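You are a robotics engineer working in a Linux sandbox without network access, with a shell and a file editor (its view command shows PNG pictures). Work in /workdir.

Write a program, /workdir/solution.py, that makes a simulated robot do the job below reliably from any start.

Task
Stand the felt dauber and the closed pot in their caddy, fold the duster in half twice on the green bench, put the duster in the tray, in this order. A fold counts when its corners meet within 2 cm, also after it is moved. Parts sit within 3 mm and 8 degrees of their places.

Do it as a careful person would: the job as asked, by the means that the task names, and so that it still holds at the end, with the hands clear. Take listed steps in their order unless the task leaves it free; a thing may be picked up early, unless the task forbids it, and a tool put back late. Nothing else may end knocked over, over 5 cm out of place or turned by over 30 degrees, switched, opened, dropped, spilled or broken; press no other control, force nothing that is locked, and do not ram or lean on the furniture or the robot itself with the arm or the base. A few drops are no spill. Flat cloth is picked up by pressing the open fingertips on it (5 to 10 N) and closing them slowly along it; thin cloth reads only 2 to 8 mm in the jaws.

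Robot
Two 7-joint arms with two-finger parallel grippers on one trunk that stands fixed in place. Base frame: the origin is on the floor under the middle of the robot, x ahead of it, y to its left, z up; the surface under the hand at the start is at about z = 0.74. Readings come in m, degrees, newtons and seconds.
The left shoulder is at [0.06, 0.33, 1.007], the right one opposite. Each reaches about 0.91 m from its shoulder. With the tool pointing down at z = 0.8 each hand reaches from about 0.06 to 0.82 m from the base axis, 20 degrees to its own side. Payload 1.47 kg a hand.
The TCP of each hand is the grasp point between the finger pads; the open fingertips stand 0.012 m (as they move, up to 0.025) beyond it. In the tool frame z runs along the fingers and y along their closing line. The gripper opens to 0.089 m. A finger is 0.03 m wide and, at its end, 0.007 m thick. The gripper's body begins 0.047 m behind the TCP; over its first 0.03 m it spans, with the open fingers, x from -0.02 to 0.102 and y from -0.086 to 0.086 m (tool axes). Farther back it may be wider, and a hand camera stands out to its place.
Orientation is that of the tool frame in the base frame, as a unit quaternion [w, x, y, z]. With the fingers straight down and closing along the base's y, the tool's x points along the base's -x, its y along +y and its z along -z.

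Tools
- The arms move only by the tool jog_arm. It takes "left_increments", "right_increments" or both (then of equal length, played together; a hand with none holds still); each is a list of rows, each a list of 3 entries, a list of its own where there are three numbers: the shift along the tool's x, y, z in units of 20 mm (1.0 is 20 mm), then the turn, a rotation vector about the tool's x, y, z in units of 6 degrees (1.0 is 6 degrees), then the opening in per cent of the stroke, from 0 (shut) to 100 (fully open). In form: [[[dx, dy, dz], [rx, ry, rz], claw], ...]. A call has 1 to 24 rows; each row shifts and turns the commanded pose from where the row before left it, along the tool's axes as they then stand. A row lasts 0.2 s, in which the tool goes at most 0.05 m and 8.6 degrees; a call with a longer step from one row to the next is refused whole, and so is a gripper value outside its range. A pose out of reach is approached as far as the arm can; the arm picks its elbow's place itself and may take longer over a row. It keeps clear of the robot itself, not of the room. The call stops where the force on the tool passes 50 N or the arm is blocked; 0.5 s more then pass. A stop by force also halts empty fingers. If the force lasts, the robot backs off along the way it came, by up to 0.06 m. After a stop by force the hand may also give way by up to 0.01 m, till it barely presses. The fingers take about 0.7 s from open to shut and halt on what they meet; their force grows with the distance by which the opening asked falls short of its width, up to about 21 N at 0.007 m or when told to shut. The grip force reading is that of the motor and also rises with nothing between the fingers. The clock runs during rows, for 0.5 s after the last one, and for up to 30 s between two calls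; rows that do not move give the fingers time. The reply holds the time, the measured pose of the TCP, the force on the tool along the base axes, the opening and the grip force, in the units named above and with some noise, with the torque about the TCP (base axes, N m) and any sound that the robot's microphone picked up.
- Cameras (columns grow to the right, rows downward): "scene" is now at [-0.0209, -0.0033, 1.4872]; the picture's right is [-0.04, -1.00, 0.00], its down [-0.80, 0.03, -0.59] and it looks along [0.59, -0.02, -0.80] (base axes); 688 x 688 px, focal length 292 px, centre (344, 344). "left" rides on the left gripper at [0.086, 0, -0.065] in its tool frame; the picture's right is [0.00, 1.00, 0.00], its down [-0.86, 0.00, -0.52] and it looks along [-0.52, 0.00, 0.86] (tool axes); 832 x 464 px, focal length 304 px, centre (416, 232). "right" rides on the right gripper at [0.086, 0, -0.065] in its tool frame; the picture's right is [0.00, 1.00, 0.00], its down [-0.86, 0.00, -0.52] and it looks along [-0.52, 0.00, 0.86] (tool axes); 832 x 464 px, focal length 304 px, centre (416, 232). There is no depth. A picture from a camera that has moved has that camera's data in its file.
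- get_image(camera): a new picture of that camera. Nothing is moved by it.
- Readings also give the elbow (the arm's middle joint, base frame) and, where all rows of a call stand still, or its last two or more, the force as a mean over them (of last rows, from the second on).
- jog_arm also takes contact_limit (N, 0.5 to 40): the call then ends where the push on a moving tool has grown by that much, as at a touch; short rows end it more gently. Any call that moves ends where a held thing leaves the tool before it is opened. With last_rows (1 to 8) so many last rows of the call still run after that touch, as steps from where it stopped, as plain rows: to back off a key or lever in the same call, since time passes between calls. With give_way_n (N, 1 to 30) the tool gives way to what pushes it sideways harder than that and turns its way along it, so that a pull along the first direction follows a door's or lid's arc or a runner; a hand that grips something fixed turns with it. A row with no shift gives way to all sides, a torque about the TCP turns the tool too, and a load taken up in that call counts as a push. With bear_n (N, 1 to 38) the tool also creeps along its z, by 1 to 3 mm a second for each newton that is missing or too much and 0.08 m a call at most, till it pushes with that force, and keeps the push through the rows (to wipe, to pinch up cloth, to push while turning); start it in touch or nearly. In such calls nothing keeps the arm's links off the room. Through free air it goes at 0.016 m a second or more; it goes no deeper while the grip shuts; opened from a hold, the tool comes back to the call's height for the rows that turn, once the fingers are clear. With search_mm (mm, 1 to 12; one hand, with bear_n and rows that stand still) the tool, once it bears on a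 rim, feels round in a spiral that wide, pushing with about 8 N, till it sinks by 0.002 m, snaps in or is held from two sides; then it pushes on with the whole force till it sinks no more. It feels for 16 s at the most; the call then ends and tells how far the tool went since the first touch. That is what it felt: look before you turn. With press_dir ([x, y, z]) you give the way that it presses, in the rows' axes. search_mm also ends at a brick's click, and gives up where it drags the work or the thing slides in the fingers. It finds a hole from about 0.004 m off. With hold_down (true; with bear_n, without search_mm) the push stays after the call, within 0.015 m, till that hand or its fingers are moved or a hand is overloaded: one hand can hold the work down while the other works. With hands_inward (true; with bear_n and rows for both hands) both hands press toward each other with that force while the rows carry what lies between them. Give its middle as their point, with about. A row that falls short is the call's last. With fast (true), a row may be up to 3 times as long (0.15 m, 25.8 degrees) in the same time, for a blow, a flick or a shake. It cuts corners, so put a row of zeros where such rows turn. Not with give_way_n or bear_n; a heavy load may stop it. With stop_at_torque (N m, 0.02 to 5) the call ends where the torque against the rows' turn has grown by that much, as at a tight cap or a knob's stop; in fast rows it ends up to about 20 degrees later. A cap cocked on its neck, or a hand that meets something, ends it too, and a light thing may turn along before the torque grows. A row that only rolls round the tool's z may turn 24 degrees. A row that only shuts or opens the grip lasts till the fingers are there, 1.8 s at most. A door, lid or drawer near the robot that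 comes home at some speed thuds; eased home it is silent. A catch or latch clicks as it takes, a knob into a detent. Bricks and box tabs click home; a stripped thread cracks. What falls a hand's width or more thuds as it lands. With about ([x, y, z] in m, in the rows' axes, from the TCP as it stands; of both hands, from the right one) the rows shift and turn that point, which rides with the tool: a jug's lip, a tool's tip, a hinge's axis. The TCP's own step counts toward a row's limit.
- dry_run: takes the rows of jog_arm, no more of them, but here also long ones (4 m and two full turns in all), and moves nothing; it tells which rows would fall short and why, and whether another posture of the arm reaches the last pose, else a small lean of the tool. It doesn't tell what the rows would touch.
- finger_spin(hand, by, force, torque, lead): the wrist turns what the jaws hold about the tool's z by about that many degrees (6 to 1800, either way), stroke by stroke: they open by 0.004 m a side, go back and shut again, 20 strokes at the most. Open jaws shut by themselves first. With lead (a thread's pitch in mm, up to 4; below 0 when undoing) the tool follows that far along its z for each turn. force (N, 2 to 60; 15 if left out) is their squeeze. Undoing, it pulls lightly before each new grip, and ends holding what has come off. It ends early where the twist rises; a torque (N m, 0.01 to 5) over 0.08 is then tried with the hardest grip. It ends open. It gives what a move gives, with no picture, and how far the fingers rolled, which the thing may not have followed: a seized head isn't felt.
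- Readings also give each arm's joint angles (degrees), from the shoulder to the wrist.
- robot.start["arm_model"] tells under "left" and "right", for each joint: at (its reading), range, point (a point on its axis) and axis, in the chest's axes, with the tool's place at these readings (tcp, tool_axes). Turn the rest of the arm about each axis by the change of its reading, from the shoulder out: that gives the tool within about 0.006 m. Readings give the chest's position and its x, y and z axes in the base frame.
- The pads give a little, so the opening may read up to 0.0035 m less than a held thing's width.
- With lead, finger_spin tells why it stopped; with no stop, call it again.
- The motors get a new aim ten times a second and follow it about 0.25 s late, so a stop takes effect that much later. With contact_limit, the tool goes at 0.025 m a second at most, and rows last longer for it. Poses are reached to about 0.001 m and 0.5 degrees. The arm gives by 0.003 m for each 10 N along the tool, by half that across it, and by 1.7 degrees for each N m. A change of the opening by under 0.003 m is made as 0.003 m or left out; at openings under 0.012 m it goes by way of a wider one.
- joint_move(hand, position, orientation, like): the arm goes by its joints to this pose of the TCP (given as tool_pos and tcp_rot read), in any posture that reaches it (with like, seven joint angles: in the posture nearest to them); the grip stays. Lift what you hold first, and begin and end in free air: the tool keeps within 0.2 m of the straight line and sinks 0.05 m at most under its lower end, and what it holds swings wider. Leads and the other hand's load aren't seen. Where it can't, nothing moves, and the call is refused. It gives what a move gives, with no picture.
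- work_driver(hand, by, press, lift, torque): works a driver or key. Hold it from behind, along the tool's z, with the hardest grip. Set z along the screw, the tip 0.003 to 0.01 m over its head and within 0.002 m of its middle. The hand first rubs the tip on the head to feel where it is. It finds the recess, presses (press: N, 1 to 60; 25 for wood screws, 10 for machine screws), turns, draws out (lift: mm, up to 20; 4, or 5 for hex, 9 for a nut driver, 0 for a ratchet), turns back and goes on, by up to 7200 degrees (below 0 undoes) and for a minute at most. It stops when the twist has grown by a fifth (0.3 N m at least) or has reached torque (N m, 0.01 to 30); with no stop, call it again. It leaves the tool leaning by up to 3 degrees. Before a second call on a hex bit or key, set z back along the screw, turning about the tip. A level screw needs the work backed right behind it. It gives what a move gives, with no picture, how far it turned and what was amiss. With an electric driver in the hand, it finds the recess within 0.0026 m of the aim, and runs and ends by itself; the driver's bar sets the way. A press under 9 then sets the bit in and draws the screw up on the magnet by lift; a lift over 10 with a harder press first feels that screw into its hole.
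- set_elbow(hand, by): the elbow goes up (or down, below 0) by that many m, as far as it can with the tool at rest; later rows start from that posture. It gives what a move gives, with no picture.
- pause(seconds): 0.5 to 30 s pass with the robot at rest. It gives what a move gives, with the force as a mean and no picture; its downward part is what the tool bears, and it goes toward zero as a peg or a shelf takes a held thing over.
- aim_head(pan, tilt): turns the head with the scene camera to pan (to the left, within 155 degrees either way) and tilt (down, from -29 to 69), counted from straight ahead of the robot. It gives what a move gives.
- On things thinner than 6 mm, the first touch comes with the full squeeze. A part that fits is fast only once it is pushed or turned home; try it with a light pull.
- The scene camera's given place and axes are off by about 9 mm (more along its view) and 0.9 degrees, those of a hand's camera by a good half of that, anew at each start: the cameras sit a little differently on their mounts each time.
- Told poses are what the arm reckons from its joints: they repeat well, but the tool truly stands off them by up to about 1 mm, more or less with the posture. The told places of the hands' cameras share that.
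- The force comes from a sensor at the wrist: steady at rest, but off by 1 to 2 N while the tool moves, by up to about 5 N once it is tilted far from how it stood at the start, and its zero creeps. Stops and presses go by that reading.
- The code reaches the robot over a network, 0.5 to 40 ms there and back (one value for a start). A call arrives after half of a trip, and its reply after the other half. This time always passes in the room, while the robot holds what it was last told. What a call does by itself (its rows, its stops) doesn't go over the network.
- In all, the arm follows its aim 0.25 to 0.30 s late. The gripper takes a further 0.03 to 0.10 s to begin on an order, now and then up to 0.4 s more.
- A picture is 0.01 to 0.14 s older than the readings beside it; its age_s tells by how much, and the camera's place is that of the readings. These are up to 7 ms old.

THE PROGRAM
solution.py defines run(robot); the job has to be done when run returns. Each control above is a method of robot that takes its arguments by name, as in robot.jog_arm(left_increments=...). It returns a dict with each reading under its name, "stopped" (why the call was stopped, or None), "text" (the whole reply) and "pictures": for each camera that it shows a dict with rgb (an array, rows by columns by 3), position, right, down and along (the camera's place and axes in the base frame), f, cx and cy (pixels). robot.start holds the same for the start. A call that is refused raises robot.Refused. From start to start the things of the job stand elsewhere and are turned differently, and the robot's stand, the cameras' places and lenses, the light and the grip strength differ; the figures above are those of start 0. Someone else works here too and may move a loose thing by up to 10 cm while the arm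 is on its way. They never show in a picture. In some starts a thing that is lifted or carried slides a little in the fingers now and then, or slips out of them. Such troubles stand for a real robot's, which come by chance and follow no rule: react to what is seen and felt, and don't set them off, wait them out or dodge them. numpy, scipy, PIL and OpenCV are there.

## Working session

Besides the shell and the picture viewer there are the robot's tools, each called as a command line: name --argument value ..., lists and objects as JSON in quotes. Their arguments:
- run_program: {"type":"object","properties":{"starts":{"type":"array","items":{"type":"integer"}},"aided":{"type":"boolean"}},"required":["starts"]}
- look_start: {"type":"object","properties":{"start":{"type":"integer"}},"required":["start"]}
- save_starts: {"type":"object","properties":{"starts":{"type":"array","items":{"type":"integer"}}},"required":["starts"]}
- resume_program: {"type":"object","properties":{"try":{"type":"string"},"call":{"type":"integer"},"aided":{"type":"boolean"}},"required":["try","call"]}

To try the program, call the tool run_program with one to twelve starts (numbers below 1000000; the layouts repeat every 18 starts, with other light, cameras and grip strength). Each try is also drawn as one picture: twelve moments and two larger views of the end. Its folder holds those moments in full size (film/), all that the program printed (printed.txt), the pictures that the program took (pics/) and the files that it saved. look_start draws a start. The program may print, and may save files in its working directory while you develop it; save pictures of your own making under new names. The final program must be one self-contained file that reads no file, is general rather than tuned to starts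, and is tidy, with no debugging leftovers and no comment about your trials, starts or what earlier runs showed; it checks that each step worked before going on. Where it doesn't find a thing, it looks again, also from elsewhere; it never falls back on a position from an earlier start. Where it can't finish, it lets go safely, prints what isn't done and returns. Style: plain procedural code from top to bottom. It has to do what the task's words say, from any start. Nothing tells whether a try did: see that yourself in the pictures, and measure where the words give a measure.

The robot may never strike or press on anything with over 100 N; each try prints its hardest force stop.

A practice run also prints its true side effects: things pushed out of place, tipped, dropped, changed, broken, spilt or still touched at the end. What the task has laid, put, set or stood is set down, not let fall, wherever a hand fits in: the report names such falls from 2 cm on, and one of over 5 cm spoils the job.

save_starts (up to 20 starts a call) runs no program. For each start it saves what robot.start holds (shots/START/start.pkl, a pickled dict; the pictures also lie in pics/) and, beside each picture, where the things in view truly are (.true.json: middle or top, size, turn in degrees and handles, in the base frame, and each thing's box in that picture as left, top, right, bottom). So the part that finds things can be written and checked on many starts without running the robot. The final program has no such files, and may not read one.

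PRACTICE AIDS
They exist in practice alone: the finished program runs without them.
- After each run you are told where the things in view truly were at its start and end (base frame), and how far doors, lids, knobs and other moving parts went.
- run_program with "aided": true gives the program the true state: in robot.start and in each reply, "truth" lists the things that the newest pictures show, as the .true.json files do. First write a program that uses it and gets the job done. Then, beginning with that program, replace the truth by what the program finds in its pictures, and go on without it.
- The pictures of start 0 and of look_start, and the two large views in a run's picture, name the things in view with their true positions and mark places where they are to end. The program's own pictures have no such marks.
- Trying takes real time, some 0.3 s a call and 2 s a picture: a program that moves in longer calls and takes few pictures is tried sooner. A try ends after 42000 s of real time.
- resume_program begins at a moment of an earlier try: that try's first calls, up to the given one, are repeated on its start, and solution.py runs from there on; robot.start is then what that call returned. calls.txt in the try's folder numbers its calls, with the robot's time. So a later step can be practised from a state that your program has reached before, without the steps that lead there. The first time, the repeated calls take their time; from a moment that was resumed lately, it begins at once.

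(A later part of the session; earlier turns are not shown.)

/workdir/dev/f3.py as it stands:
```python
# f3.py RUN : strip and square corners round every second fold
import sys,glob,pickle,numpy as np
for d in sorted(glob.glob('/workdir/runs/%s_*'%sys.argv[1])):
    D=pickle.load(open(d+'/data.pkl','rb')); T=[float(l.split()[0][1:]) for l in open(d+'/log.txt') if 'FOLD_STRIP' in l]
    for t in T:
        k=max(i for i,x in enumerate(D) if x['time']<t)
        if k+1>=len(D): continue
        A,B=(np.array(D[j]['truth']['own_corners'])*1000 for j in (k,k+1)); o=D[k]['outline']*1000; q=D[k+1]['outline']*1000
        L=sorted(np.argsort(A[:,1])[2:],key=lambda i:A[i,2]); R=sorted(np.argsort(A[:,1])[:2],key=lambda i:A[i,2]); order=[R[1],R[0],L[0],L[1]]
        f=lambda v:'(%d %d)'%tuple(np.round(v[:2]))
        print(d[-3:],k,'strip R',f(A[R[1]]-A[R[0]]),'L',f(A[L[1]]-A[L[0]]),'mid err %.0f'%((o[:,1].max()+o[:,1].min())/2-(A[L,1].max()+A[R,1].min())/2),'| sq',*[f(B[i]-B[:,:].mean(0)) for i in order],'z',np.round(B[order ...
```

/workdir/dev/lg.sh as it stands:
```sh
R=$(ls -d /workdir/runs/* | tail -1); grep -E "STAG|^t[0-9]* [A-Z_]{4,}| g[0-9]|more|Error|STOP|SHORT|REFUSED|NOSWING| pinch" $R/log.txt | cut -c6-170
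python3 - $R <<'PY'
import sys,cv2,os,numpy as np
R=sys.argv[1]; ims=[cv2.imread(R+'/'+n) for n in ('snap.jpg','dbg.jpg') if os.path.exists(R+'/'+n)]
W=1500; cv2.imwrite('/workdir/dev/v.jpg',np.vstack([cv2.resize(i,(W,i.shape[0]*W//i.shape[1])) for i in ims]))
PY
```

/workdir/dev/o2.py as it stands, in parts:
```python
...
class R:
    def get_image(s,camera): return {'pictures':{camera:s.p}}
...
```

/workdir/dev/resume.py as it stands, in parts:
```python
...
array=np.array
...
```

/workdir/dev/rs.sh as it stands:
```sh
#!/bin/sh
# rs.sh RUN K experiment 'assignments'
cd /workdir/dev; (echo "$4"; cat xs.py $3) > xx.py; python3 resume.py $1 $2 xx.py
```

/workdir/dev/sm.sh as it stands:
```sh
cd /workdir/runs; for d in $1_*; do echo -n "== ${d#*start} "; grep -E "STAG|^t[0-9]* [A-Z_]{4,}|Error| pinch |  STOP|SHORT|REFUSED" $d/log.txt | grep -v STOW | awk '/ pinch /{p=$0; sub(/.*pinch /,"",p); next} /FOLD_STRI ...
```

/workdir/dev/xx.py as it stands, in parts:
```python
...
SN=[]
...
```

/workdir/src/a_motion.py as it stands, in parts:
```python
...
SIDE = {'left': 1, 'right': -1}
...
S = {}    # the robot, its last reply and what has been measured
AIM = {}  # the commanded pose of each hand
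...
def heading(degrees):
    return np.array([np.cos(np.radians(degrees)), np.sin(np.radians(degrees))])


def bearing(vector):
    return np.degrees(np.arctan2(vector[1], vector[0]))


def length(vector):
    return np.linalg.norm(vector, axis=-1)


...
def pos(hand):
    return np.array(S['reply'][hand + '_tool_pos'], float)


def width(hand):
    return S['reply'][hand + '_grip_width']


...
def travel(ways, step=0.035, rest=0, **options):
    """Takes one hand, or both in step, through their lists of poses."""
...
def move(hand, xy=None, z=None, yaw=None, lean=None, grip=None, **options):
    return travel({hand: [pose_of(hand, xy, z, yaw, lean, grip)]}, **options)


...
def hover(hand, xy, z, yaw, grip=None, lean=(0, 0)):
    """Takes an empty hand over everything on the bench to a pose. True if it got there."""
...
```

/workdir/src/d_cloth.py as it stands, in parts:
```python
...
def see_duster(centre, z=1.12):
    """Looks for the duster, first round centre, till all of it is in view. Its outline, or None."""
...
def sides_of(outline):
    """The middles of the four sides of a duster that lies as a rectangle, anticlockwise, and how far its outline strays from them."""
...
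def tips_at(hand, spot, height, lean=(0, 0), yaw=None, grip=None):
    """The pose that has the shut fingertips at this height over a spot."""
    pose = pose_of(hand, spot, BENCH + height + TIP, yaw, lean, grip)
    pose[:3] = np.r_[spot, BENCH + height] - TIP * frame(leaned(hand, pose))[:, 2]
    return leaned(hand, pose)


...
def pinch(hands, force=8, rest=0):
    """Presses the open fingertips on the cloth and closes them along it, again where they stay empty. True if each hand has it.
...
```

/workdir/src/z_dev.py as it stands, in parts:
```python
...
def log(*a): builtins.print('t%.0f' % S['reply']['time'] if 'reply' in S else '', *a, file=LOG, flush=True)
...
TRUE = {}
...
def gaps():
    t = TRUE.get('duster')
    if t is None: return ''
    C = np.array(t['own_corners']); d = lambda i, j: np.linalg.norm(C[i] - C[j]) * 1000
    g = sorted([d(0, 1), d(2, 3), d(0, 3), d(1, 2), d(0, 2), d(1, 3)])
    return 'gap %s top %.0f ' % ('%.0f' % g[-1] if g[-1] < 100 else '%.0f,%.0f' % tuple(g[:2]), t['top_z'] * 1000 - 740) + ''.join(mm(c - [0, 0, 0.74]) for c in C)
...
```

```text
truly, at the end (base frame, m): caddy middle [0.363, -0.254, 0.748], turned -96.0 degrees; turned pot middle [0.367, -0.226, 0.763], turned 116.0 degrees; turned lid middle [0.367, -0.226, 0.79], turned -40.0 degrees; felt dauber middle [0.359, -0.297, 0.771], turned -179.0 degrees; duster middle [0.543, 0.139, 0.741], its own corners [[0.698, 0.3, 0.741], [0.691, 0.001, 0.745], [0.394, -0.022, 0.744], [0.405, 0.266, 0.753]], 97% lying open; green bench top [0.54, -0.32, 0.74], turned -180.0 degrees; tray top [0.554, -0.174, 0.745], turned -108.0 degrees; maple pillar middle [0.312, -0.517, 0.822], turned -90.0 degrees; maple pillar middle [0.312, -0.469, 0.822], turned -90.0 degrees; maple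 pillar middle [0.312, -0.421, 0.822], turned -90.0 degrees; red tape gun middle [0.404, 0.45, 0.769], turned 0.0 degrees; pyramid base middle [0.445, -0.64, 0.755], turned -90.0 degrees; postal carton right wall middle [0.38, 0.62, 0.744], turned to 2.0 degrees (shut 90.0, open 0.0); maple pillar middle [0.312, -0.373, 0.822], turned -90.0 degrees; postal carton back wall middle [0.38, 0.65, 0.751], turned to 178.0 degrees (shut 90.0, open 0.0); postal carton back top flap middle [0.469, 0.65, 0.751], turned to 0.0 degrees (shut 90.0, open 0.0)
truly, parts that move: postal carton right wall turns from 90 (shut) to 0 (open) degrees: 2 at the start, 2 to 2 on the way, 2 at the end; postal carton back wall turns from 90 (shut) to 0 (open) degrees: 178 at the start, 178 to 178 on the way, 178 at the end; postal carton back top flap turns from 90 (shut) to 0 (open) degrees: 0 at the start, 0 to 0 on the way, 0 at the end; postal carton right bottom flap turns from 90 (shut) to 0 (open) degrees: -0 at the start, -0 to -0 on the way, -0 at the end; postal carton back bottom flap turns from 90 (shut) to 0 (open) degrees: 0 at the start, 0 to 0 on the way, 0 at the end; postal carton left wall turns from 90 (shut) to 0 (open) degrees: 2 at the start, 2 to 2 on the way, 2 at the end; postal carton left top flap turns from 90 (shut) to 0 (open) degrees: 0 at the start, 0 to 0 on the way, 0 at the end
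Not done: time.

start 176: the program ran to its end; ended at 1322 s after 659 calls; force stops 0; side effects: none; picture: runs/147_start176/film.png
truly, at the start (base frame, m): caddy middle [0.379, -0.198, 0.748], turned -100.0 degrees; turned pot middle [0.334, -0.01, 0.759], turned 93.0 degrees; turned lid middle [0.229, -0.037, 0.756], turned -78.0 degrees; felt dauber middle [0.291, -0.254, 0.767], turned 161.0 degrees; duster middle [0.383, 0.165, 0.756], its own corners [[0.423, 0.178, 0.741], [0.479, 0.126, 0.767], [0.268, 0.14, 0.741], [0.371, 0.252, 0.741]], 28% lying open; green bench top [0.54, -0.27, 0.74], turned 180.0 degrees; tray top [0.576, -0.152, 0.745], turned -98.0 degrees; maple pillar middle [0.312, -0.323, 0.822], turned -90.0 degrees; maple pillar middle [0.312, -0.371, 0.822], turned -90.0 degrees; red candle middle [0.258, -0.323, 0.78], turned -90.0 degrees; maple pillar middle [0.312, -0.419, 0.822], turned -90.0 degrees; red candle middle [0.258, -0.371, 0.78], turned -90.0 degrees; tray middle [0.576, -0.152, 0.755], turned -98.0 degrees; maple pillar middle [0.312, -0.467, 0.822], turned -90.0 degrees; vane wheel middle [0.478, -0.38, 0.763], turned -90.0 degrees; pillar rack middle [0.285, -0.395, 0.752], turned -90.0 degrees
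truly, at the end (base frame, m): caddy middle [0.38, -0.197, 0.748], turned -99.0 degrees; turned pot middle [0.385, -0.169, 0.763], turned 93.0 degrees; turned lid middle [0.385, -0.169, 0.79], turned -78.0 degrees; felt dauber middle [0.373, -0.239, 0.771], turned 160.0 degrees; duster middle [0.584, 0.154, 0.747], its own corners [[0.649, 0.292, 0.741], [0.476, 0.146, 0.741], [0.642, 0.089, 0.741], [0.645, 0.264, 0.762]], 36% lying open; green bench top [0.54, -0.27, 0.74], turned 180.0 degrees; tray top [0.576, -0.152, 0.745], turned -98.0 degrees; maple pillar middle [0.312, -0.467, 0.822], turned -90.0 degrees; red tape gun middle [0.404, 0.5, 0.769], turned 0.0 degrees; maple pillar middle [0.312, -0.419, 0.822], turned -90.0 degrees; pyramid base middle [0.445, -0.59, 0.755], turned -90.0 degrees; fan shaft middle [0.258, -0.734, 0.825], turned -90.0 degrees; turned tree middle [0.258, -0.546, 0.783], turned -90.0 degrees; maple pillar middle [0.312, -0.371, 0.822], turned -90.0 degrees; turned tree middle [0.258, -0.593, 0.783], turned -90.0 degrees; turned tree middle [0.258, -0.64, 0.783], turned -90.0 degrees
truly, parts that move: postal carton back wall turns from 90 (shut) to 0 (open) degrees: 178 at the start, 178 to 178 on the way, 178 at the end; postal carton back top flap turns from 90 (shut) to 0 (open) degrees: 0 at the start, 0 to 0 on the way, 0 at the end; postal carton back bottom flap turns from 90 (shut) to 0 (open) degrees: 0 at the start, 0 to 0 on the way, 0 at the end; postal carton left wall turns from 90 (shut) to 0 (open) degrees: 2 at the start, 2 to 2 on the way, 2 at the end; postal carton left top flap turns from 90 (shut) to 0 (open) degrees: 0 at the start, 0 to 0 on the way, 0 at the end; postal carton front bottom flap turns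 from 90 (shut) to 0 (open) degrees: 0 at the start, 0 to 0 on the way, 0 at the end
Not done: time.

start 177: the program ran to its end; ended at 1337 s after 697 calls; force stops 0; side effects: none; picture: runs/147_start177/film.png
truly, at the start (base frame, m): caddy middle [0.438, -0.146, 0.748], turned -92.0 degrees; turned pot middle [0.386, 0.039, 0.759], turned -133.0 degrees; turned lid middle [0.35, -0.149, 0.756], turned -88.0 degrees; felt dauber middle [0.357, -0.258, 0.767], turned -164.0 degrees; duster middle [0.46, 0.248, 0.757], its own corners [[0.49, 0.302, 0.741], [0.559, 0.223, 0.763], [0.369, 0.167, 0.741], [0.426, 0.317, 0.741]], 28% lying open; green bench top [0.64, -0.27, 0.74], turned 180.0 degrees; tray top [0.633, -0.104, 0.745], turned -96.0 degrees; maple pillar middle [0.412, -0.323, 0.822], turned -90.0 degrees; maple pillar middle [0.412, -0.371, 0.822], turned -90.0 degrees; red candle middle [0.358, -0.323, 0.78], turned -90.0 degrees; maple pillar middle [0.412, -0.419, 0.822], turned -90.0 degrees; red candle middle [0.358, -0.371, 0.78], turned -90.0 degrees; maple pillar middle [0.412, -0.467, 0.822], turned -90.0 degrees; red candle middle [0.358, -0.419, 0.78], turned -90.0 degrees; pillar rack middle [0.385, -0.395, 0.752], turned -90.0 degrees; tray middle [0.633, -0.104, 0.755], turned -96.0 degrees
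truly, at the end (base frame, m): caddy middle [0.439, -0.146, 0.748], turned -92.0 degrees; turned pot middle [0.441, -0.118, 0.763], turned -133.0 degrees; turned lid middle [0.441, -0.118, 0.79], turned -88.0 degrees; felt dauber middle [0.437, -0.189, 0.771], turned -166.0 degrees; duster middle [0.606, 0.196, 0.742], its own corners [[0.76, 0.352, 0.745], [0.468, 0.347, 0.757], [0.449, 0.042, 0.747], [0.74, 0.055, 0.753]], 97% lying open; green bench top [0.64, -0.27, 0.74], turned 180.0 degrees; tray top [0.633, -0.104, 0.745], turned -96.0 degrees; maple pillar middle [0.412, -0.467, 0.822], turned -90.0 degrees; fan shaft middle [0.358, -0.734, 0.825], turned -90.0 degrees; maple pillar middle [0.412, -0.419, 0.822], turned -90.0 degrees; turned tree middle [0.358, -0.546, 0.783], turned -90.0 degrees; turned tree middle [0.358, -0.593, 0.783], turned -90.0 degrees; turned tree middle [0.358, -0.64, 0.783], turned -90.0 degrees; red candle middle [0.358, -0.467, 0.78], turned -90.0 degrees; maple pillar middle [0.412, -0.371, 0.822], turned -90.0 degrees; turned tree middle [0.358, -0.687, 0.783], turned -90.0 degrees
truly, parts that move: postal carton back bottom flap turns from 90 (shut) to 0 (open) degrees: 0 at the start, 0 to 0 on the way, 0 at the end; postal carton back wall turns from 90 (shut) to 0 (open) degrees: 178 at the start, 178 to 178 on the way, 178 at the end; postal carton back top flap turns from 90 (shut) to 0 (open) degrees: 0 at the start, 0 to 0 on the way, 0 at the end; postal carton front bottom flap turns from 90 (shut) to 0 (open) degrees: 0 at the start, 0 to 0 on the way, 0 at the end; postal carton left bottom flap turns from 90 (shut) to 0 (open) degrees: 0 at the start, 0 to 0 on the way, 0 at the end
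Not done: time.

start 178: the program ran to its end; ended at 1321 s after 678 calls; force stops 0; side effects: none; picture: runs/147_start178/film.png
truly, at the start (base frame, m): caddy middle [0.443, -0.146, 0.748], turned -100.0 degrees; turned pot middle [0.346, -0.168, 0.759], turned 165.0 degrees; turned lid middle [0.419, -0.015, 0.756], turned 44.0 degrees; felt dauber middle [0.394, -0.253, 0.767], turned -131.0 degrees; duster middle [0.442, 0.207, 0.754], its own corners [[0.511, 0.195, 0.742], [0.531, 0.154, 0.761], [0.318, 0.185, 0.741], [0.442, 0.3, 0.741]], 30% lying open; green bench top [0.64, -0.27, 0.74], turned 180.0 degrees; tray top [0.642, -0.118, 0.745], turned -76.0 degrees; maple pillar middle [0.412, -0.323, 0.822], turned -90.0 degrees; maple pillar middle [0.412, -0.371, 0.822], turned -90.0 degrees; red candle middle [0.358, -0.323, 0.78], turned -90.0 degrees; maple pillar middle [0.412, -0.419, 0.822], turned -90.0 degrees; red candle middle [0.358, -0.371, 0.78], turned -90.0 degrees; maple pillar middle [0.412, -0.467, 0.822], turned -90.0 degrees; red candle middle [0.358, -0.419, 0.78], turned -90.0 degrees; pillar rack middle [0.385, -0.395, 0.752], turned -90.0 degrees; vane wheel middle [0.578, -0.38, 0.763], turned -90.0 degrees
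truly, at the end (base frame, m): caddy middle [0.443, -0.147, 0.748], turned -99.0 degrees; turned pot middle [0.448, -0.118, 0.763], turned 167.0 degrees; turned lid middle [0.447, -0.118, 0.79], turned 51.0 degrees; felt dauber middle [0.436, -0.189, 0.771], turned -131.0 degrees; duster middle [0.411, 0.149, 0.748], its own corners [[0.436, 0.221, 0.741], [0.492, 0.207, 0.741], [0.476, 0.216, 0.761], [0.426, 0.244, 0.761]], 27% lying open; green bench top [0.64, -0.27, 0.74], turned 180.0 degrees; tray top [0.642, -0.118, 0.745], turned -76.0 degrees; maple pillar middle [0.412, -0.467, 0.822], turned -90.0 degrees; fan shaft middle [0.358, -0.734, 0.825], turned -90.0 degrees; maple pillar middle [0.412, -0.419, 0.822], turned -90.0 degrees; turned tree middle [0.358, -0.546, 0.783], turned -90.0 degrees; turned tree middle [0.358, -0.593, 0.783], turned -90.0 degrees; turned tree middle [0.358, -0.64, 0.783], turned -90.0 degrees; red candle middle [0.358, -0.467, 0.78], turned -90.0 degrees; maple pillar middle [0.412, -0.371, 0.822], turned -90.0 degrees; turned tree middle [0.358, -0.687, 0.783], turned -90.0 degrees
truly, parts that move: postal carton back bottom flap turns from 90 (shut) to 0 (open) degrees: 0 at the start, 0 to 0 on the way, 0 at the end; postal carton back wall turns from 90 (shut) to 0 (open) degrees: 178 at the start, 178 to 178 on the way, 178 at the end; postal carton back top flap turns from 90 (shut) to 0 (open) degrees: 0 at the start, 0 to 0 on the way, 0 at the end; postal carton front bottom flap turns from 90 (shut) to 0 (open) degrees: 0 at the start, 0 to 0 on the way, 0 at the end; postal carton left bottom flap turns from 90 (shut) to 0 (open) degrees: 0 at the start, 0 to 0 on the way, 0 at the end
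Not done: time.

start 179: the program ran to its end; ended at 1363 s after 694 calls; force stops 0; side effects: none; picture: runs/147_start179/film.png
truly, at the start (base frame, m): caddy middle [0.446, -0.238, 0.748], turned -93.0 degrees; turned pot middle [0.414, -0.117, 0.759], turned -85.0 degrees; turned lid middle [0.338, -0.058, 0.756], turned 94.0 degrees; felt dauber middle [0.444, -0.362, 0.767], turned -46.0 degrees; duster middle [0.421, 0.124, 0.755], its own corners [[0.469, 0.142, 0.741], [0.524, 0.085, 0.765], [0.32, 0.093, 0.742], [0.384, 0.208, 0.741]], 28% lying open; green bench top [0.64, -0.37, 0.74], turned 180.0 degrees; tray top [0.646, -0.225, 0.745], turned -66.0 degrees; maple pillar middle [0.412, -0.423, 0.822], turned -90.0 degrees; maple pillar middle [0.412, -0.471, 0.822], turned -90.0 degrees; red candle middle [0.358, -0.423, 0.78], turned -90.0 degrees; red candle middle [0.358, -0.471, 0.78], turned -90.0 degrees; maple pillar middle [0.412, -0.519, 0.822], turned -90.0 degrees; pillar rack middle [0.385, -0.495, 0.752], turned -90.0 degrees; red candle middle [0.358, -0.519, 0.78], turned -90.0 degrees; maple pillar middle [0.412, -0.567, 0.822], turned -90.0 degrees; tray middle [0.646, -0.225, 0.755], turned -66.0 degrees
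truly, at the end (base frame, m): caddy middle [0.446, -0.237, 0.748], turned -93.0 degrees; turned pot middle [0.447, -0.209, 0.763], turned -84.0 degrees; turned lid middle [0.448, -0.209, 0.79], turned 98.0 degrees; felt dauber middle [0.443, -0.28, 0.771], turned -49.0 degrees; duster middle [0.439, 0.137, 0.749], its own corners [[0.475, 0.167, 0.744], [0.482, 0.274, 0.741], [0.541, 0.035, 0.744], [0.407, -0.043, 0.757]], 39% lying open; green bench top [0.64, -0.37, 0.74], turned 180.0 degrees; tray top [0.646, -0.225, 0.745], turned -66.0 degrees; maple pillar middle [0.412, -0.567, 0.822], turned -90.0 degrees; maple pillar middle [0.412, -0.519, 0.822], turned -90.0 degrees; maple pillar middle [0.412, -0.471, 0.822], turned -90.0 degrees; maple pillar middle [0.412, -0.423, 0.822], turned -90.0 degrees; red candle middle [0.358, -0.567, 0.78], turned -90.0 degrees; red candle middle [0.358, -0.519, 0.78], turned -90.0 degrees; turned tree middle [0.358, -0.646, 0.783], turned -90.0 degrees; red candle middle [0.358, -0.471, 0.78], turned -90.0 degrees; postal carton back bottom flap middle [0.391, 0.6, 0.751], turned to 0.0 degrees (shut 90.0, open 0.0)
truly, parts that move: postal carton right bottom flap turns from 90 (shut) to 0 (open) degrees: -0 at the start, -0 to -0 on the way, -0 at the end; postal carton right wall turns from 90 (shut) to 0 (open) degrees: 2 at the start, 2 to 2 on the way, 2 at the end; postal carton back bottom flap turns from 90 (shut) to 0 (open) degrees: 0 at the start, 0 to 0 on the way, 0 at the end; postal carton back wall turns from 90 (shut) to 0 (open) degrees: 178 at the start, 178 to 178 on the way, 178 at the end; postal carton back top flap turns from 90 (shut) to 0 (open) degrees: 0 at the start, 0 to 0 on the way, 0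 at the end; postal carton front bottom flap turns from 90 (shut) to 0 (open) degrees: 0 at the start, 0 to 0 on the way, 0 at the end; postal carton left bottom flap turns from 90 (shut) to 0 (open) degrees: 0 at the start, 0 to 0 on the way, 0 at the end; postal carton left wall turns from 90 (shut) to 0 (open) degrees: 2 at the start, 2 to 2 on the way, 2 at the end
Not done: time.

start 180: the program ran to its end; ended at 1328 s after 682 calls; force stops 0; side effects: none; picture: runs/147_start180/film.png
truly, at the start (base frame, m): caddy middle [0.496, -0.263, 0.748], turned -86.0 degrees; turned pot middle [0.501, -0.103, 0.759], turned -87.0 degrees; turned lid middle [0.41, -0.083, 0.756], turned -51.0 degrees; felt dauber middle [0.403, -0.231, 0.767], turned -127.0 degrees; duster middle [0.547, 0.089, 0.759], its own corners [[0.579, 0.126, 0.743], [0.646, 0.093, 0.761], [0.447, 0.03, 0.741], [0.511, 0.157, 0.744]], 25% lying open; green bench top [0.69, -0.37, 0.74], turned 180.0 degrees; tray top [0.69, -0.236, 0.745], turned -115.0 degrees; maple pillar middle [0.462, -0.423, 0.822], turned -90.0 degrees; maple pillar middle [0.462, -0.471, 0.822], turned -90.0 degrees; red candle middle [0.408, -0.423, 0.78], turned -90.0 degrees; maple pillar middle [0.462, -0.519, 0.822], turned -90.0 degrees; red candle middle [0.408, -0.471, 0.78], turned -90.0 degrees; maple pillar middle [0.462, -0.567, 0.822], turned -90.0 degrees; red candle middle [0.408, -0.519, 0.78], turned -90.0 degrees; pillar rack middle [0.435, -0.495, 0.752], turned -90.0 degrees; vane wheel middle [0.628, -0.48, 0.763], turned -90.0 degrees
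truly, at the end (base frame, m): caddy middle [0.497, -0.264, 0.748], turned -87.0 degrees; turned pot middle [0.496, -0.236, 0.763], turned -87.0 degrees; turned lid middle [0.496, -0.236, 0.79], turned -55.0 degrees; felt dauber middle [0.499, -0.307, 0.771], turned -126.0 degrees; duster middle [0.554, 0.085, 0.742], its own corners [[0.445, 0.242, 0.741], [0.679, 0.226, 0.758], [0.697, -0.072, 0.743], [0.444, -0.07, 0.741]], 79% lying open; green bench top [0.69, -0.37, 0.74], turned 180.0 degrees; tray top [0.69, -0.236, 0.745], turned -115.0 degrees; maple pillar middle [0.462, -0.567, 0.822], turned -90.0 degrees; maple pillar middle [0.462, -0.519, 0.822], turned -90.0 degrees; maple pillar middle [0.462, -0.471, 0.822], turned -90.0 degrees; maple pillar middle [0.462, -0.423, 0.822], turned -90.0 degrees; red candle middle [0.408, -0.567, 0.78], turned -90.0 degrees; red candle middle [0.408, -0.519, 0.78], turned -90.0 degrees; turned tree middle [0.408, -0.646, 0.783], turned -90.0 degrees; red candle middle [0.408, -0.471, 0.78], turned -90.0 degrees; turned tree middle [0.408, -0.693, 0.783], turned -90.0 degrees
truly, parts that move: postal carton back bottom flap turns from 90 (shut) to 0 (open) degrees: 0 at the start, 0 to 0 on the way, 0 at the end; postal carton back wall turns from 90 (shut) to 0 (open) degrees: 178 at the start, 178 to 178 on the way, 178 at the end; postal carton back top flap turns from 90 (shut) to 0 (open) degrees: 0 at the start, 0 to 0 on the way, 0 at the end; postal carton front bottom flap turns from 90 (shut) to 0 (open) degrees: 0 at the start, 0 to 0 on the way, 0 at the end; postal carton left bottom flap turns from 90 (shut) to 0 (open) degrees: 0 at the start, 0 to 0 on the way, 0 at the end; postal carton left wall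 turns from 90 (shut) to 0 (open) degrees: 2 at the start, 2 to 2 on the way, 2 at the end; postal carton left top flap turns from 90 (shut) to 0 (open) degrees: 0 at the start, 0 to 0 on the way, 0 at the end
Not done: time.

start 181: the program ran to its end; ended at 1317 s after 676 calls; force stops 0; side effects: none; picture: runs/147_start181/film.png
truly, at the start (base frame, m): caddy middle [0.397, -0.249, 0.748], turned -96.0 degrees; turned pot middle [0.304, -0.088, 0.759], turned -106.0 degrees; turned lid middle [0.295, -0.236, 0.756], turned -151.0 degrees; felt dauber middle [0.398, -0.358, 0.767], turned 32.0 degrees; duster middle [0.403, 0.031, 0.756], its own corners [[0.436, 0.053, 0.741], [0.491, -0.007, 0.764], [0.294, -0.011, 0.741], [0.383, 0.107, 0.741]], 26% lying open; green bench top [0.59, -0.37, 0.74], turned 180.0 degrees; tray top [0.581, -0.246, 0.745], turned -82.0 degrees; maple pillar middle [0.362, -0.423, 0.822], turned -90.0 degrees; maple pillar middle [0.362, -0.471, 0.822], turned -90.0 degrees; maple pillar middle [0.362, -0.519, 0.822], turned -90.0 degrees; red candle middle [0.308, -0.423, 0.78], turned -90.0 degrees; tray middle [0.581, -0.246, 0.755], turned -82.0 degrees; red candle middle [0.308, -0.471, 0.78], turned -90.0 degrees; vane wheel middle [0.528, -0.48, 0.763], turned -90.0 degrees; maple pillar middle [0.362, -0.567, 0.822], turned -90.0 degrees; pillar rack middle [0.335, -0.495, 0.752], turned -90.0 degrees
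truly, at the end (base frame, m): caddy middle [0.398, -0.249, 0.748], turned -95.0 degrees; turned pot middle [0.401, -0.221, 0.763], turned -98.0 degrees; turned lid middle [0.401, -0.221, 0.79], turned -150.0 degrees; felt dauber middle [0.394, -0.292, 0.771], turned 33.0 degrees; duster middle [0.454, 0.043, 0.752], its own corners [[0.432, -0.041, 0.741], [0.509, -0.051, 0.741], [0.418, 0.237, 0.746], [0.556, 0.038, 0.75]], 34% lying open; green bench top [0.59, -0.37, 0.74], turned 180.0 degrees; tray top [0.581, -0.246, 0.745], turned -82.0 degrees; maple pillar middle [0.362, -0.567, 0.822], turned -90.0 degrees; maple pillar middle [0.362, -0.519, 0.822], turned -90.0 degrees; maple pillar middle [0.362, -0.471, 0.822], turned -90.0 degrees; maple pillar middle [0.362, -0.423, 0.822], turned -90.0 degrees; red candle middle [0.308, -0.567, 0.78], turned -90.0 degrees; red candle middle [0.308, -0.519, 0.78], turned -90.0 degrees; postal carton back wall middle [0.43, 0.6, 0.751], turned to 178.0 degrees (shut 90.0, open 0.0); turned tree middle [0.308, -0.646, 0.783], turned -90.0 degrees; postal carton right wall middle [0.43, 0.57, 0.744], turned to 2.0 degrees (shut 90.0, open 0.0)
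truly, parts that move: postal carton back wall turns from 90 (shut) to 0 (open) degrees: 178 at the start, 178 to 178 on the way, 178 at the end; postal carton right wall turns from 90 (shut) to 0 (open) degrees: 2 at the start, 2 to 2 on the way, 2 at the end; postal carton back bottom flap turns from 90 (shut) to 0 (open) degrees: 0 at the start, 0 to 0 on the way, 0 at the end; postal carton right bottom flap turns from 90 (shut) to 0 (open) degrees: -0 at the start, -0 to -0 on the way, -0 at the end; postal carton back top flap turns from 90 (shut) to 0 (open) degrees: 0 at the start, 0 to 0 on the way, 0 at the end
Not done: time.

start 182: the program ran to its end; ended at 1324 s after 655 calls; force stops 0; side effects: none; picture: runs/147_start182/film.png
truly, at the start (base frame, m): caddy middle [0.46, -0.245, 0.748], turned -75.0 degrees; turned pot middle [0.45, -0.071, 0.759], turned 76.0 degrees; turned lid middle [0.348, -0.209, 0.756], turned -109.0 degrees; felt dauber middle [0.335, -0.069, 0.767], turned -178.0 degrees; duster middle [0.507, 0.125, 0.756], its own corners [[0.525, 0.175, 0.741], [0.609, 0.163, 0.755], [0.42, 0.036, 0.741], [0.459, 0.19, 0.741]], 27% lying open; green bench top [0.64, -0.32, 0.74], turned 180.0 degrees; tray top [0.649, -0.207, 0.745], turned -81.0 degrees; maple pillar middle [0.412, -0.373, 0.822], turned -90.0 degrees; maple pillar middle [0.412, -0.421, 0.822], turned -90.0 degrees; red candle middle [0.358, -0.373, 0.78], turned -90.0 degrees; maple pillar middle [0.412, -0.469, 0.822], turned -90.0 degrees; red candle middle [0.358, -0.421, 0.78], turned -90.0 degrees; red candle middle [0.358, -0.469, 0.78], turned -90.0 degrees; pillar rack middle [0.385, -0.445, 0.752], turned -90.0 degrees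; maple pillar middle [0.412, -0.517, 0.822], turned -90.0 degrees; tray middle [0.649, -0.207, 0.755], turned -81.0 degrees
truly, at the end (base frame, m): caddy middle [0.46, -0.245, 0.748], turned -74.0 degrees; turned pot middle [0.453, -0.217, 0.763], turned 79.0 degrees; turned lid middle [0.454, -0.217, 0.79], turned -108.0 degrees; felt dauber middle [0.471, -0.286, 0.771], turned -178.0 degrees; duster middle [0.503, 0.103, 0.743], its own corners [[0.643, -0.043, 0.754], [0.622, 0.232, 0.763], [0.441, 0.25, 0.758], [0.445, -0.047, 0.746]], 78% lying open; green bench top [0.64, -0.32, 0.74], turned 180.0 degrees; tray top [0.649, -0.207, 0.745], turned -81.0 degrees; maple pillar middle [0.412, -0.517, 0.822], turned -90.0 degrees; maple pillar middle [0.412, -0.469, 0.822], turned -90.0 degrees; maple pillar middle [0.412, -0.421, 0.822], turned -90.0 degrees; turned tree middle [0.358, -0.596, 0.783], turned -90.0 degrees; red candle middle [0.358, -0.517, 0.78], turned -90.0 degrees; turned tree middle [0.358, -0.643, 0.783], turned -90.0 degrees; red candle middle [0.358, -0.469, 0.78], turned -90.0 degrees; maple pillar middle [0.412, -0.373, 0.822], turned -90.0 degrees; fan shaft middle [0.358, -0.784, 0.825], turned -90.0 degrees
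truly, parts that move: postal carton right bottom flap turns from 90 (shut) to 0 (open) degrees: -0 at the start, -0 to -0 on the way, -0 at the end; postal carton back bottom flap turns from 90 (shut) to 0 (open) degrees: 0 at the start, 0 to 0 on the way, 0 at the end; postal carton right wall turns from 90 (shut) to 0 (open) degrees: 2 at the start, 2 to 2 on the way, 2 at the end; postal carton back wall turns from 90 (shut) to 0 (open) degrees: 178 at the start, 178 to 178 on the way, 178 at the end; postal carton back top flap turns from 90 (shut) to 0 (open) degrees: 0 at the start, 0 to 0 on the way, 0 at the end; postal carton front bottom flap turns from 90 (shut) to 0 (open) degrees: 0 at the start, 0 to 0 on the way, 0 at the end; postal carton left bottom flap turns from 90 (shut) to 0 (open) degrees: 0 at the start, 0 to 0 on the way, 0 at the end; postal carton left wall turns from 90 (shut) to 0 (open) degrees: 2 at the start, 2 to 2 on the way, 2 at the end
Not done: time.

start 183: the program ran to its end; ended at 1319 s after 607 calls; force stops 0; side effects: none; picture: runs/147_start183/film.png
truly, at the start (base frame, m): caddy middle [0.4, -0.1, 0.748], turned -90.0 degrees; turned pot middle [0.301, -0.05, 0.759], turned 38.0 degrees; turned lid middle [0.372, 0.063, 0.756], turned -110.0 degrees; felt dauber middle [0.384, -0.203, 0.767], turned 22.0 degrees; duster middle [0.463, 0.233, 0.756], its own corners [[0.508, 0.251, 0.741], [0.549, 0.168, 0.761], [0.335, 0.225, 0.741], [0.469, 0.322, 0.741]], 29% lying open; green bench top [0.59, -0.22, 0.74], turned 180.0 degrees; tray top [0.589, -0.086, 0.745], turned -80.0 degrees; maple pillar middle [0.362, -0.273, 0.822], turned -90.0 degrees; maple pillar middle [0.362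, -0.321, 0.822], turned -90.0 degrees; maple pillar middle [0.362, -0.369, 0.822], turned -90.0 degrees; red candle middle [0.308, -0.273, 0.78], turned -90.0 degrees; red candle middle [0.308, -0.321, 0.78], turned -90.0 degrees; maple pillar middle [0.362, -0.417, 0.822], turned -90.0 degrees; vane wheel middle [0.528, -0.33, 0.763], turned -90.0 degrees; tray middle [0.589, -0.086, 0.755], turned -80.0 degrees; pillar rack middle [0.335, -0.345, 0.752], turned -90.0 degrees
truly, at the end (base frame, m): caddy middle [0.401, -0.1, 0.748], turned -90.0 degrees; turned pot middle [0.401, -0.071, 0.763], turned 39.0 degrees; turned lid middle [0.401, -0.071, 0.79], turned -111.0 degrees; felt dauber middle [0.401, -0.143, 0.771], turned 23.0 degrees; duster middle [0.434, 0.228, 0.754], its own corners [[0.484, 0.186, 0.741], [0.451, 0.284, 0.785], [0.432, 0.24, 0.781], [0.454, 0.218, 0.74]], 22% lying open; green bench top [0.59, -0.22, 0.74], turned 180.0 degrees; tray top [0.589, -0.086, 0.745], turned -80.0 degrees; fan shaft middle [0.308, -0.684, 0.825], turned -90.0 degrees; maple pillar middle [0.362, -0.417, 0.822], turned -90.0 degrees; red tape gun middle [0.454, 0.55, 0.769], turned 0.0 degrees; turned tree middle [0.308, -0.543, 0.783], turned -90.0 degrees; turned tree middle [0.308, -0.59, 0.783], turned -90.0 degrees; turned tree middle [0.308, -0.496, 0.783], turned -90.0 degrees; turned tree middle [0.308, -0.637, 0.783], turned -90.0 degrees; maple pillar middle [0.362, -0.369, 0.822], turned -90.0 degrees; pyramid base middle [0.495, -0.54, 0.755], turned -90.0 degrees
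truly, parts that move: postal carton right wall turns from 90 (shut) to 0 (open) degrees: 2 at the start, 2 to 2 on the way, 2 at the end; postal carton right bottom flap turns from 90 (shut) to 0 (open) degrees: -0 at the start, -0 to -0 on the way, -0 at the end; postal carton back wall turns from 90 (shut) to 0 (open) degrees: 178 at the start, 178 to 178 on the way, 178 at the end; postal carton back bottom flap turns from 90 (shut) to 0 (open) degrees: 0 at the start, 0 to 0 on the way, 0 at the end; postal carton back top flap turns from 90 (shut) to 0 (open) degrees: 0 at the start, 0 to 0 on the way, 0 at the end
Not done: time.
```

```bash
cd /workdir/dev; sh sm.sh 147; python3 f3.py 147
```

```text
== 172 S S S S S O S |770 F1 F2[3.6, 2.9] S S S S |1146 F1 F2[12.4, 12.0] E17 (-10 13)g28 IN[3.2] LAY False SH 
== 173 S S S S SH S S S S SH S S S SH S S S SH S S 
== 174 S S S S |530 F1 F2[12.0, 4.4] S S S SH S S S S S S S S 
== 175 S S |318 F1 F2[4.7, 7.1] E25 (-18 17)g28 S S S SH S S S S S S O S S S 
== 176 S S |351 F1 F2[12.0, 4.4] S S S S S O S S S S 
== 177 S S S O S |752 F1 F2[4.0, 3.2] E33 (32 -10)g34 S S S O S 
== 178 S S |340 F1 F2[4.3, 4.9] E25 (-5 24)g26 S S S S S S SH S S S S S |1255 F1 F2[11.6, 6.4] 
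== 179 S S S |471 F1 F2[12.7, 8.4] S S S |801 F1 F2[3.2, 3.2] S S S SH S S S S SH S 
== 180 S S |267 F1 F2[12.5, 4.0] S S S |556 F1 F2[5.1, 9.9] S S S O S S 
== 181 S S S |362 F1 F2[6.0, 12.0] S S S SH S S |775 F1 F2[3.2, 3.9] S S S SH S S S SH S S 
== 182 S S S S SH S S S |609 F1 S |749 F1 F2[11.6, 2.9] S S S S O 
== 183 S S |331 F1 F2[12.0, 5.6] S S S REFUSED joint_move it found no way there; nothing moved S S S S |934 F1 F2[4.8, 4.0] E22 (-10 20)g22 S S S SH 
172 16 strip R (4 5) L (2 0) mid err 4 | sq (6 -7) (-19 20) (5 -4) (9 -10) z [1, 1, 1, 23]
172 24 strip R (-1 -6) L (2 1) mid err -1 | sq (-10 10) (8 -11) (0 3) (1 -1) z [1, 1, 6, 11]
174 10 strip R (7 7) L (0 9) mid err 5 | sq (36 -16) (-46 36) (-26 10) (38 -29) z [1, 1, 1, 2]
175 5 strip R (5 2) L (5 -5) mid err 3 | sq (8 -8) (-6 8) (-11 8) (10 -10) z [1, 1, 11, 7]
176 6 strip R (9 0) L (-8 3) mid err 1 | sq (66 -17) (-26 -15) (54 -5) (-96 36) z [1, 1, 1, 8]
177 17 strip R (3 4) L (-12 -15) mid err 2 | sq (8 -1) (4 4) (3 5) (-14 -9) z [1, 2, 5, 25]
178 5 strip R (3 -2) L (-6 -7) mid err 1 | sq (9 -7) (-5 6) (-4 12) (1 -11) z [1, 1, 1, 12]
179 9 strip R (2 2) L (10 8) mid err 2 | sq (44 12) (-61 -123) (-35 117) (53 -7) z [10, 1, 1, 2]
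179 17 strip R (6 6) L (1 4) mid err 1 | sq (8 -10) (-26 22) (8 -6) (10 -7) z [1, 1, 1, 6]
180 4 strip R (9 8) L (6 5) mid err 5 | sq (38 -28) (-32 20) (-34 22) (28 -14) z [1, 1, 1, 1]
180 10 strip R (-7 10) L (-55 -6) mid err -4 | sq (-33 29) (58 -22) (47 -10) (-71 3) z [1, 5, 4, 20]
181 6 strip R (2 5) L (0 -1) mid err -1 | sq (34 -23) (-57 13) (-20 23) (43 -14) z [1, 1, 1, 1]
181 15 strip R (-4 3) L (4 1) mid err 0 | sq (-32 18) (-2 -15) (20 -2) (16 0) z [1, 1, 1, 1]
182 13 strip R (-5 12) L (-29 0) mid err 2 | sq (31 -30) (-22 27) (-17 13) (8 -9) z [1, 1, 16, 23]
183 5 strip R (6 6) L (1 -2) mid err 4 | sq (22 7) (-21 -80) (-56 76) (55 -2) z [0, 1, 5, 11]
183 18 strip R (2 8) L (-1 0) mid err 5 | sq (4 -8) (-8 11) (3 0) (2 -4) z [7, 7, 13, 16]
```

```bash
cd /workdir/src; cp ../src_bak9/d_cloth.py d9.tmp; cd ../dev; cat > x57.py <<'E'
P=dict(tilt=8,far=0.026,near=0.02,opening=68,force=8,shift=0,wide=0,lean=0,pics=1,slope=((-0.24, 0.16), (-0.235, 0.148), (-0.16, 0.12), (-0.1,0.072),(-0.06, 0.04), (-0.02, 0.012), (0, 0.007))); P.update(V)
def cs(): return np.array(TRUE['duster']['own_corners'])*1000
def sq(): B=cs(); return gaps().split(' top')[0]+' '+''.join('(%d %d)'%tuple(np.round((B[i]-B.mean(0))[:2])) for i in S['order'])
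def hg(): B=cs(); return ''.join('(%d %d %d)'%(*(B[i,:2]-1000*pos('left')[:2]),B[i,2]-740) for i in S['order'])+' w %.1f %.1f'%(1000*width('left'),1000*width('right'))
def b2b(steps, turn, span):
    return travel({hand:[tips_at(hand, middle + side * span / 2 * heading(turn), height, -side * P['tilt'] * heading(turn)+lean*heading(turn+90), turn + 90 + 90 * side, grip) for middle, height, grip, lean in steps] for hand, side in SIDE.items()}, 0.02)
def pic(hand,tag):
    p=S['robot'].get_image(camera=hand)['pictures'][hand]['rgb']
    im=cv2.convertScaleAbs(cv2.resize(np.ascontiguousarray(p[110:330,266:566,::-1]),(375,275),interpolation=cv2.INTER_CUBIC),alpha=1.5); cv2.putText(im,tag,(4,16),0,0.55,(255,255,255),1); SN.append(im)
    r=SN+[im*0]*(-len(SN)%4); cv2.imwrite('snap.jpg',np.vstack([np.hstack(r[k:k+4]) for k in range(0,len(r),4)]))
def fold_strip(outline):
    A=cs(); L=sorted(np.argsort(A[:,1])[2:],key=lambda i:A[i,2]); R=sorted(np.argsort(A[:,1])[:2],key=lambda i:A[i,2]); S['order']=[R[1],R[0],L[0],L[1]]
    middles = sides_of(outline)[0]
    near, far = sorted(middles[np.argmin(length(middles[:2] - middles[2:]))::2], key=lambda middle: middle[0])
    turn = bearing(far - near); near, far = near + P['near']*heading(turn), far - P['far']*heading(turn); span = length(far - near)
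    way = S['crease'] = heading(turn - 90); l=P['lean']
    middle, end = (near + far) / 2 - P['shift']*way, np.array([max(near[0], 0.35) + 0.06, S['patch'][1] - 0.1])
    hover('left', far - 0.1 * way, 0.87, turn + 180, P['opening']) and hover('right', near + 0.15 * way, 0.87, turn, P['opening']) and b2b([(middle, 0.06, P['opening'],0)], turn, span)
    pinch(SIDE,P['force']); B=cs()-A; log(' g1 gathered outer %.0f %.0f inner %.0f %.0f'%(B[R[1],1],-B[L[1],1],B[R[0],1],-B[L[0],1]))
    b2b([(middle,0.04,0,0)],turn,span); span+=P['wide']; b2b([(middle,0.165,0,0)],turn,span); log(' g2',hg())
    for s,h in P['slope']:
        b2b([(end + s * way, h, 0, l*min(1,(0.16-h)/0.1))], turn, span)
        if h<0.13:
            log(' g3',s,h,sq())
            if P['pics']: pic('left','L %g'%h); pic('right','R %g'%h)
    for _ in range(2):
        if b2b([(end, 0.007, 16,l)] * 3 + [(end+0.004*way, 0.014, 24,l),(end+0.012*way, 0.024, 40,l),(end+(0.012+l/600)*way, 0.1, 40,l)], turn, span): break
    if not P['pics']: pic('left','end')
    move('right', AIM['right'][:2] + 0.2 * way, 0.98)
def experiment():
    o=see_duster(S['patch']); fold_strip(o); o=see_duster(S['patch']+[-0.06,-0.04],0.97); log(' g4',sq())
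E
rm ../src/d9.tmp; sh rs.sh 137_start161 9 x57.py "V=dict()"
```

```text
['273 499.6 s get_image\n']
```

resume_program --try "137_start161" --call 273 --aided true

```text
start 161: the program ran to its end; ended at 558 s after 42 calls; force stops 0; side effects: none; picture: runs/148_start161/film.png
truly, at the start (base frame, m): caddy middle [0.446, -0.238, 0.748], turned -93.0 degrees; turned pot middle [0.414, -0.117, 0.759], turned -85.0 degrees; turned lid middle [0.338, -0.058, 0.756], turned 94.0 degrees; felt dauber middle [0.444, -0.362, 0.767], turned -46.0 degrees; duster middle [0.421, 0.124, 0.755], its own corners [[0.469, 0.142, 0.741], [0.524, 0.085, 0.765], [0.32, 0.093, 0.742], [0.384, 0.208, 0.741]], 28% lying open; green bench top [0.64, -0.37, 0.74], turned 180.0 degrees; tray top [0.646, -0.225, 0.745], turned -66.0 degrees; maple pillar middle [0.412, -0.423, 0.822], turned -90.0 degrees; maple pillar middle [0.412, -0.471, 0.822], turned -90.0 degrees; red candle middle [0.358, -0.423, 0.78], turned -90.0 degrees; red candle middle [0.358, -0.471, 0.78], turned -90.0 degrees; maple pillar middle [0.412, -0.519, 0.822], turned -90.0 degrees; tray middle [0.646, -0.225, 0.755], turned -66.0 degrees; pillar rack middle [0.385, -0.495, 0.752], turned -90.0 degrees; red candle middle [0.358, -0.519, 0.78], turned -90.0 degrees; maple pillar middle [0.412, -0.567, 0.822], turned -90.0 degrees
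truly, at the end (base frame, m): caddy middle [0.446, -0.238, 0.748], turned -93.0 degrees; turned pot middle [0.448, -0.21, 0.763], turned -85.0 degrees; turned lid middle [0.449, -0.211, 0.79], turned 88.0 degrees; felt dauber middle [0.444, -0.281, 0.771], turned -49.0 degrees; duster middle [0.412, 0.045, 0.744], its own corners [[0.487, 0.119, 0.741], [0.484, 0.117, 0.742], [0.476, 0.118, 0.744], [0.484, 0.124, 0.747]], 25% lying open; green bench top [0.64, -0.37, 0.74], turned 180.0 degrees; tray top [0.646, -0.225, 0.745], turned -66.0 degrees; maple pillar middle [0.412, -0.567, 0.822], turned -90.0 degrees; maple pillar middle [0.412, -0.519, 0.822], turned -90.0 degrees; maple pillar middle [0.412, -0.471, 0.822], turned -90.0 degrees; maple pillar middle [0.412, -0.423, 0.822], turned -90.0 degrees; red candle middle [0.358, -0.567, 0.78], turned -90.0 degrees; red candle middle [0.358, -0.519, 0.78], turned -90.0 degrees; turned tree middle [0.358, -0.646, 0.783], turned -90.0 degrees; red candle middle [0.358, -0.471, 0.78], turned -90.0 degrees; turned tree middle [0.358, -0.693, 0.783], turned -90.0 degrees
truly, parts that move: postal carton right wall turns from 90 (shut) to 0 (open) degrees: 2 at the start, 2 to 2 on the way, 2 at the end; postal carton right bottom flap turns from 90 (shut) to 0 (open) degrees: -0 at the start, -0 to -0 on the way, -0 at the end; postal carton back wall turns from 90 (shut) to 0 (open) degrees: 178 at the start, 178 to 178 on the way, 178 at the end; postal carton back bottom flap turns from 90 (shut) to 0 (open) degrees: 0 at the start, 0 to 0 on the way, 0 at the end; postal carton back top flap turns from 90 (shut) to 0 (open) degrees: 0 at the start, 0 to 0 on the way, 0 at the end; postal carton right top flap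 turns from 90 (shut) to 0 (open) degrees: -0 at the start, -0 to -0 on the way, -0 at the end
```

```bash
cd /workdir/dev; sh lg.sh
```

```text
 pinch True [3.6, 2.9]
 g1 gathered outer 34 33 inner 45 30
 g2 (20 -7 31)(12 -7 36)(7 8 36)(16 11 32) w 3.6 2.9
 g3 -0.16 0.12 gap 24 (5 -8)(0 -7)(-7 0)(1 16)
 g3 -0.1 0.072 gap 23 (5 -8)(1 -6)(-6 -1)(-1 14)
 g3 -0.06 0.04 gap 20 (6 -7)(1 -5)(-5 -1)(-1 12)
 g3 -0.02 0.012 gap 12 (4 -1)(1 -2)(-7 -1)(1 5)
 g3 0 0.007 gap 13 (5 0)(1 -3)(-7 -2)(1 4)
 g4 gap 11 (4 0)(1 -2)(-7 -2)(1 4)
```

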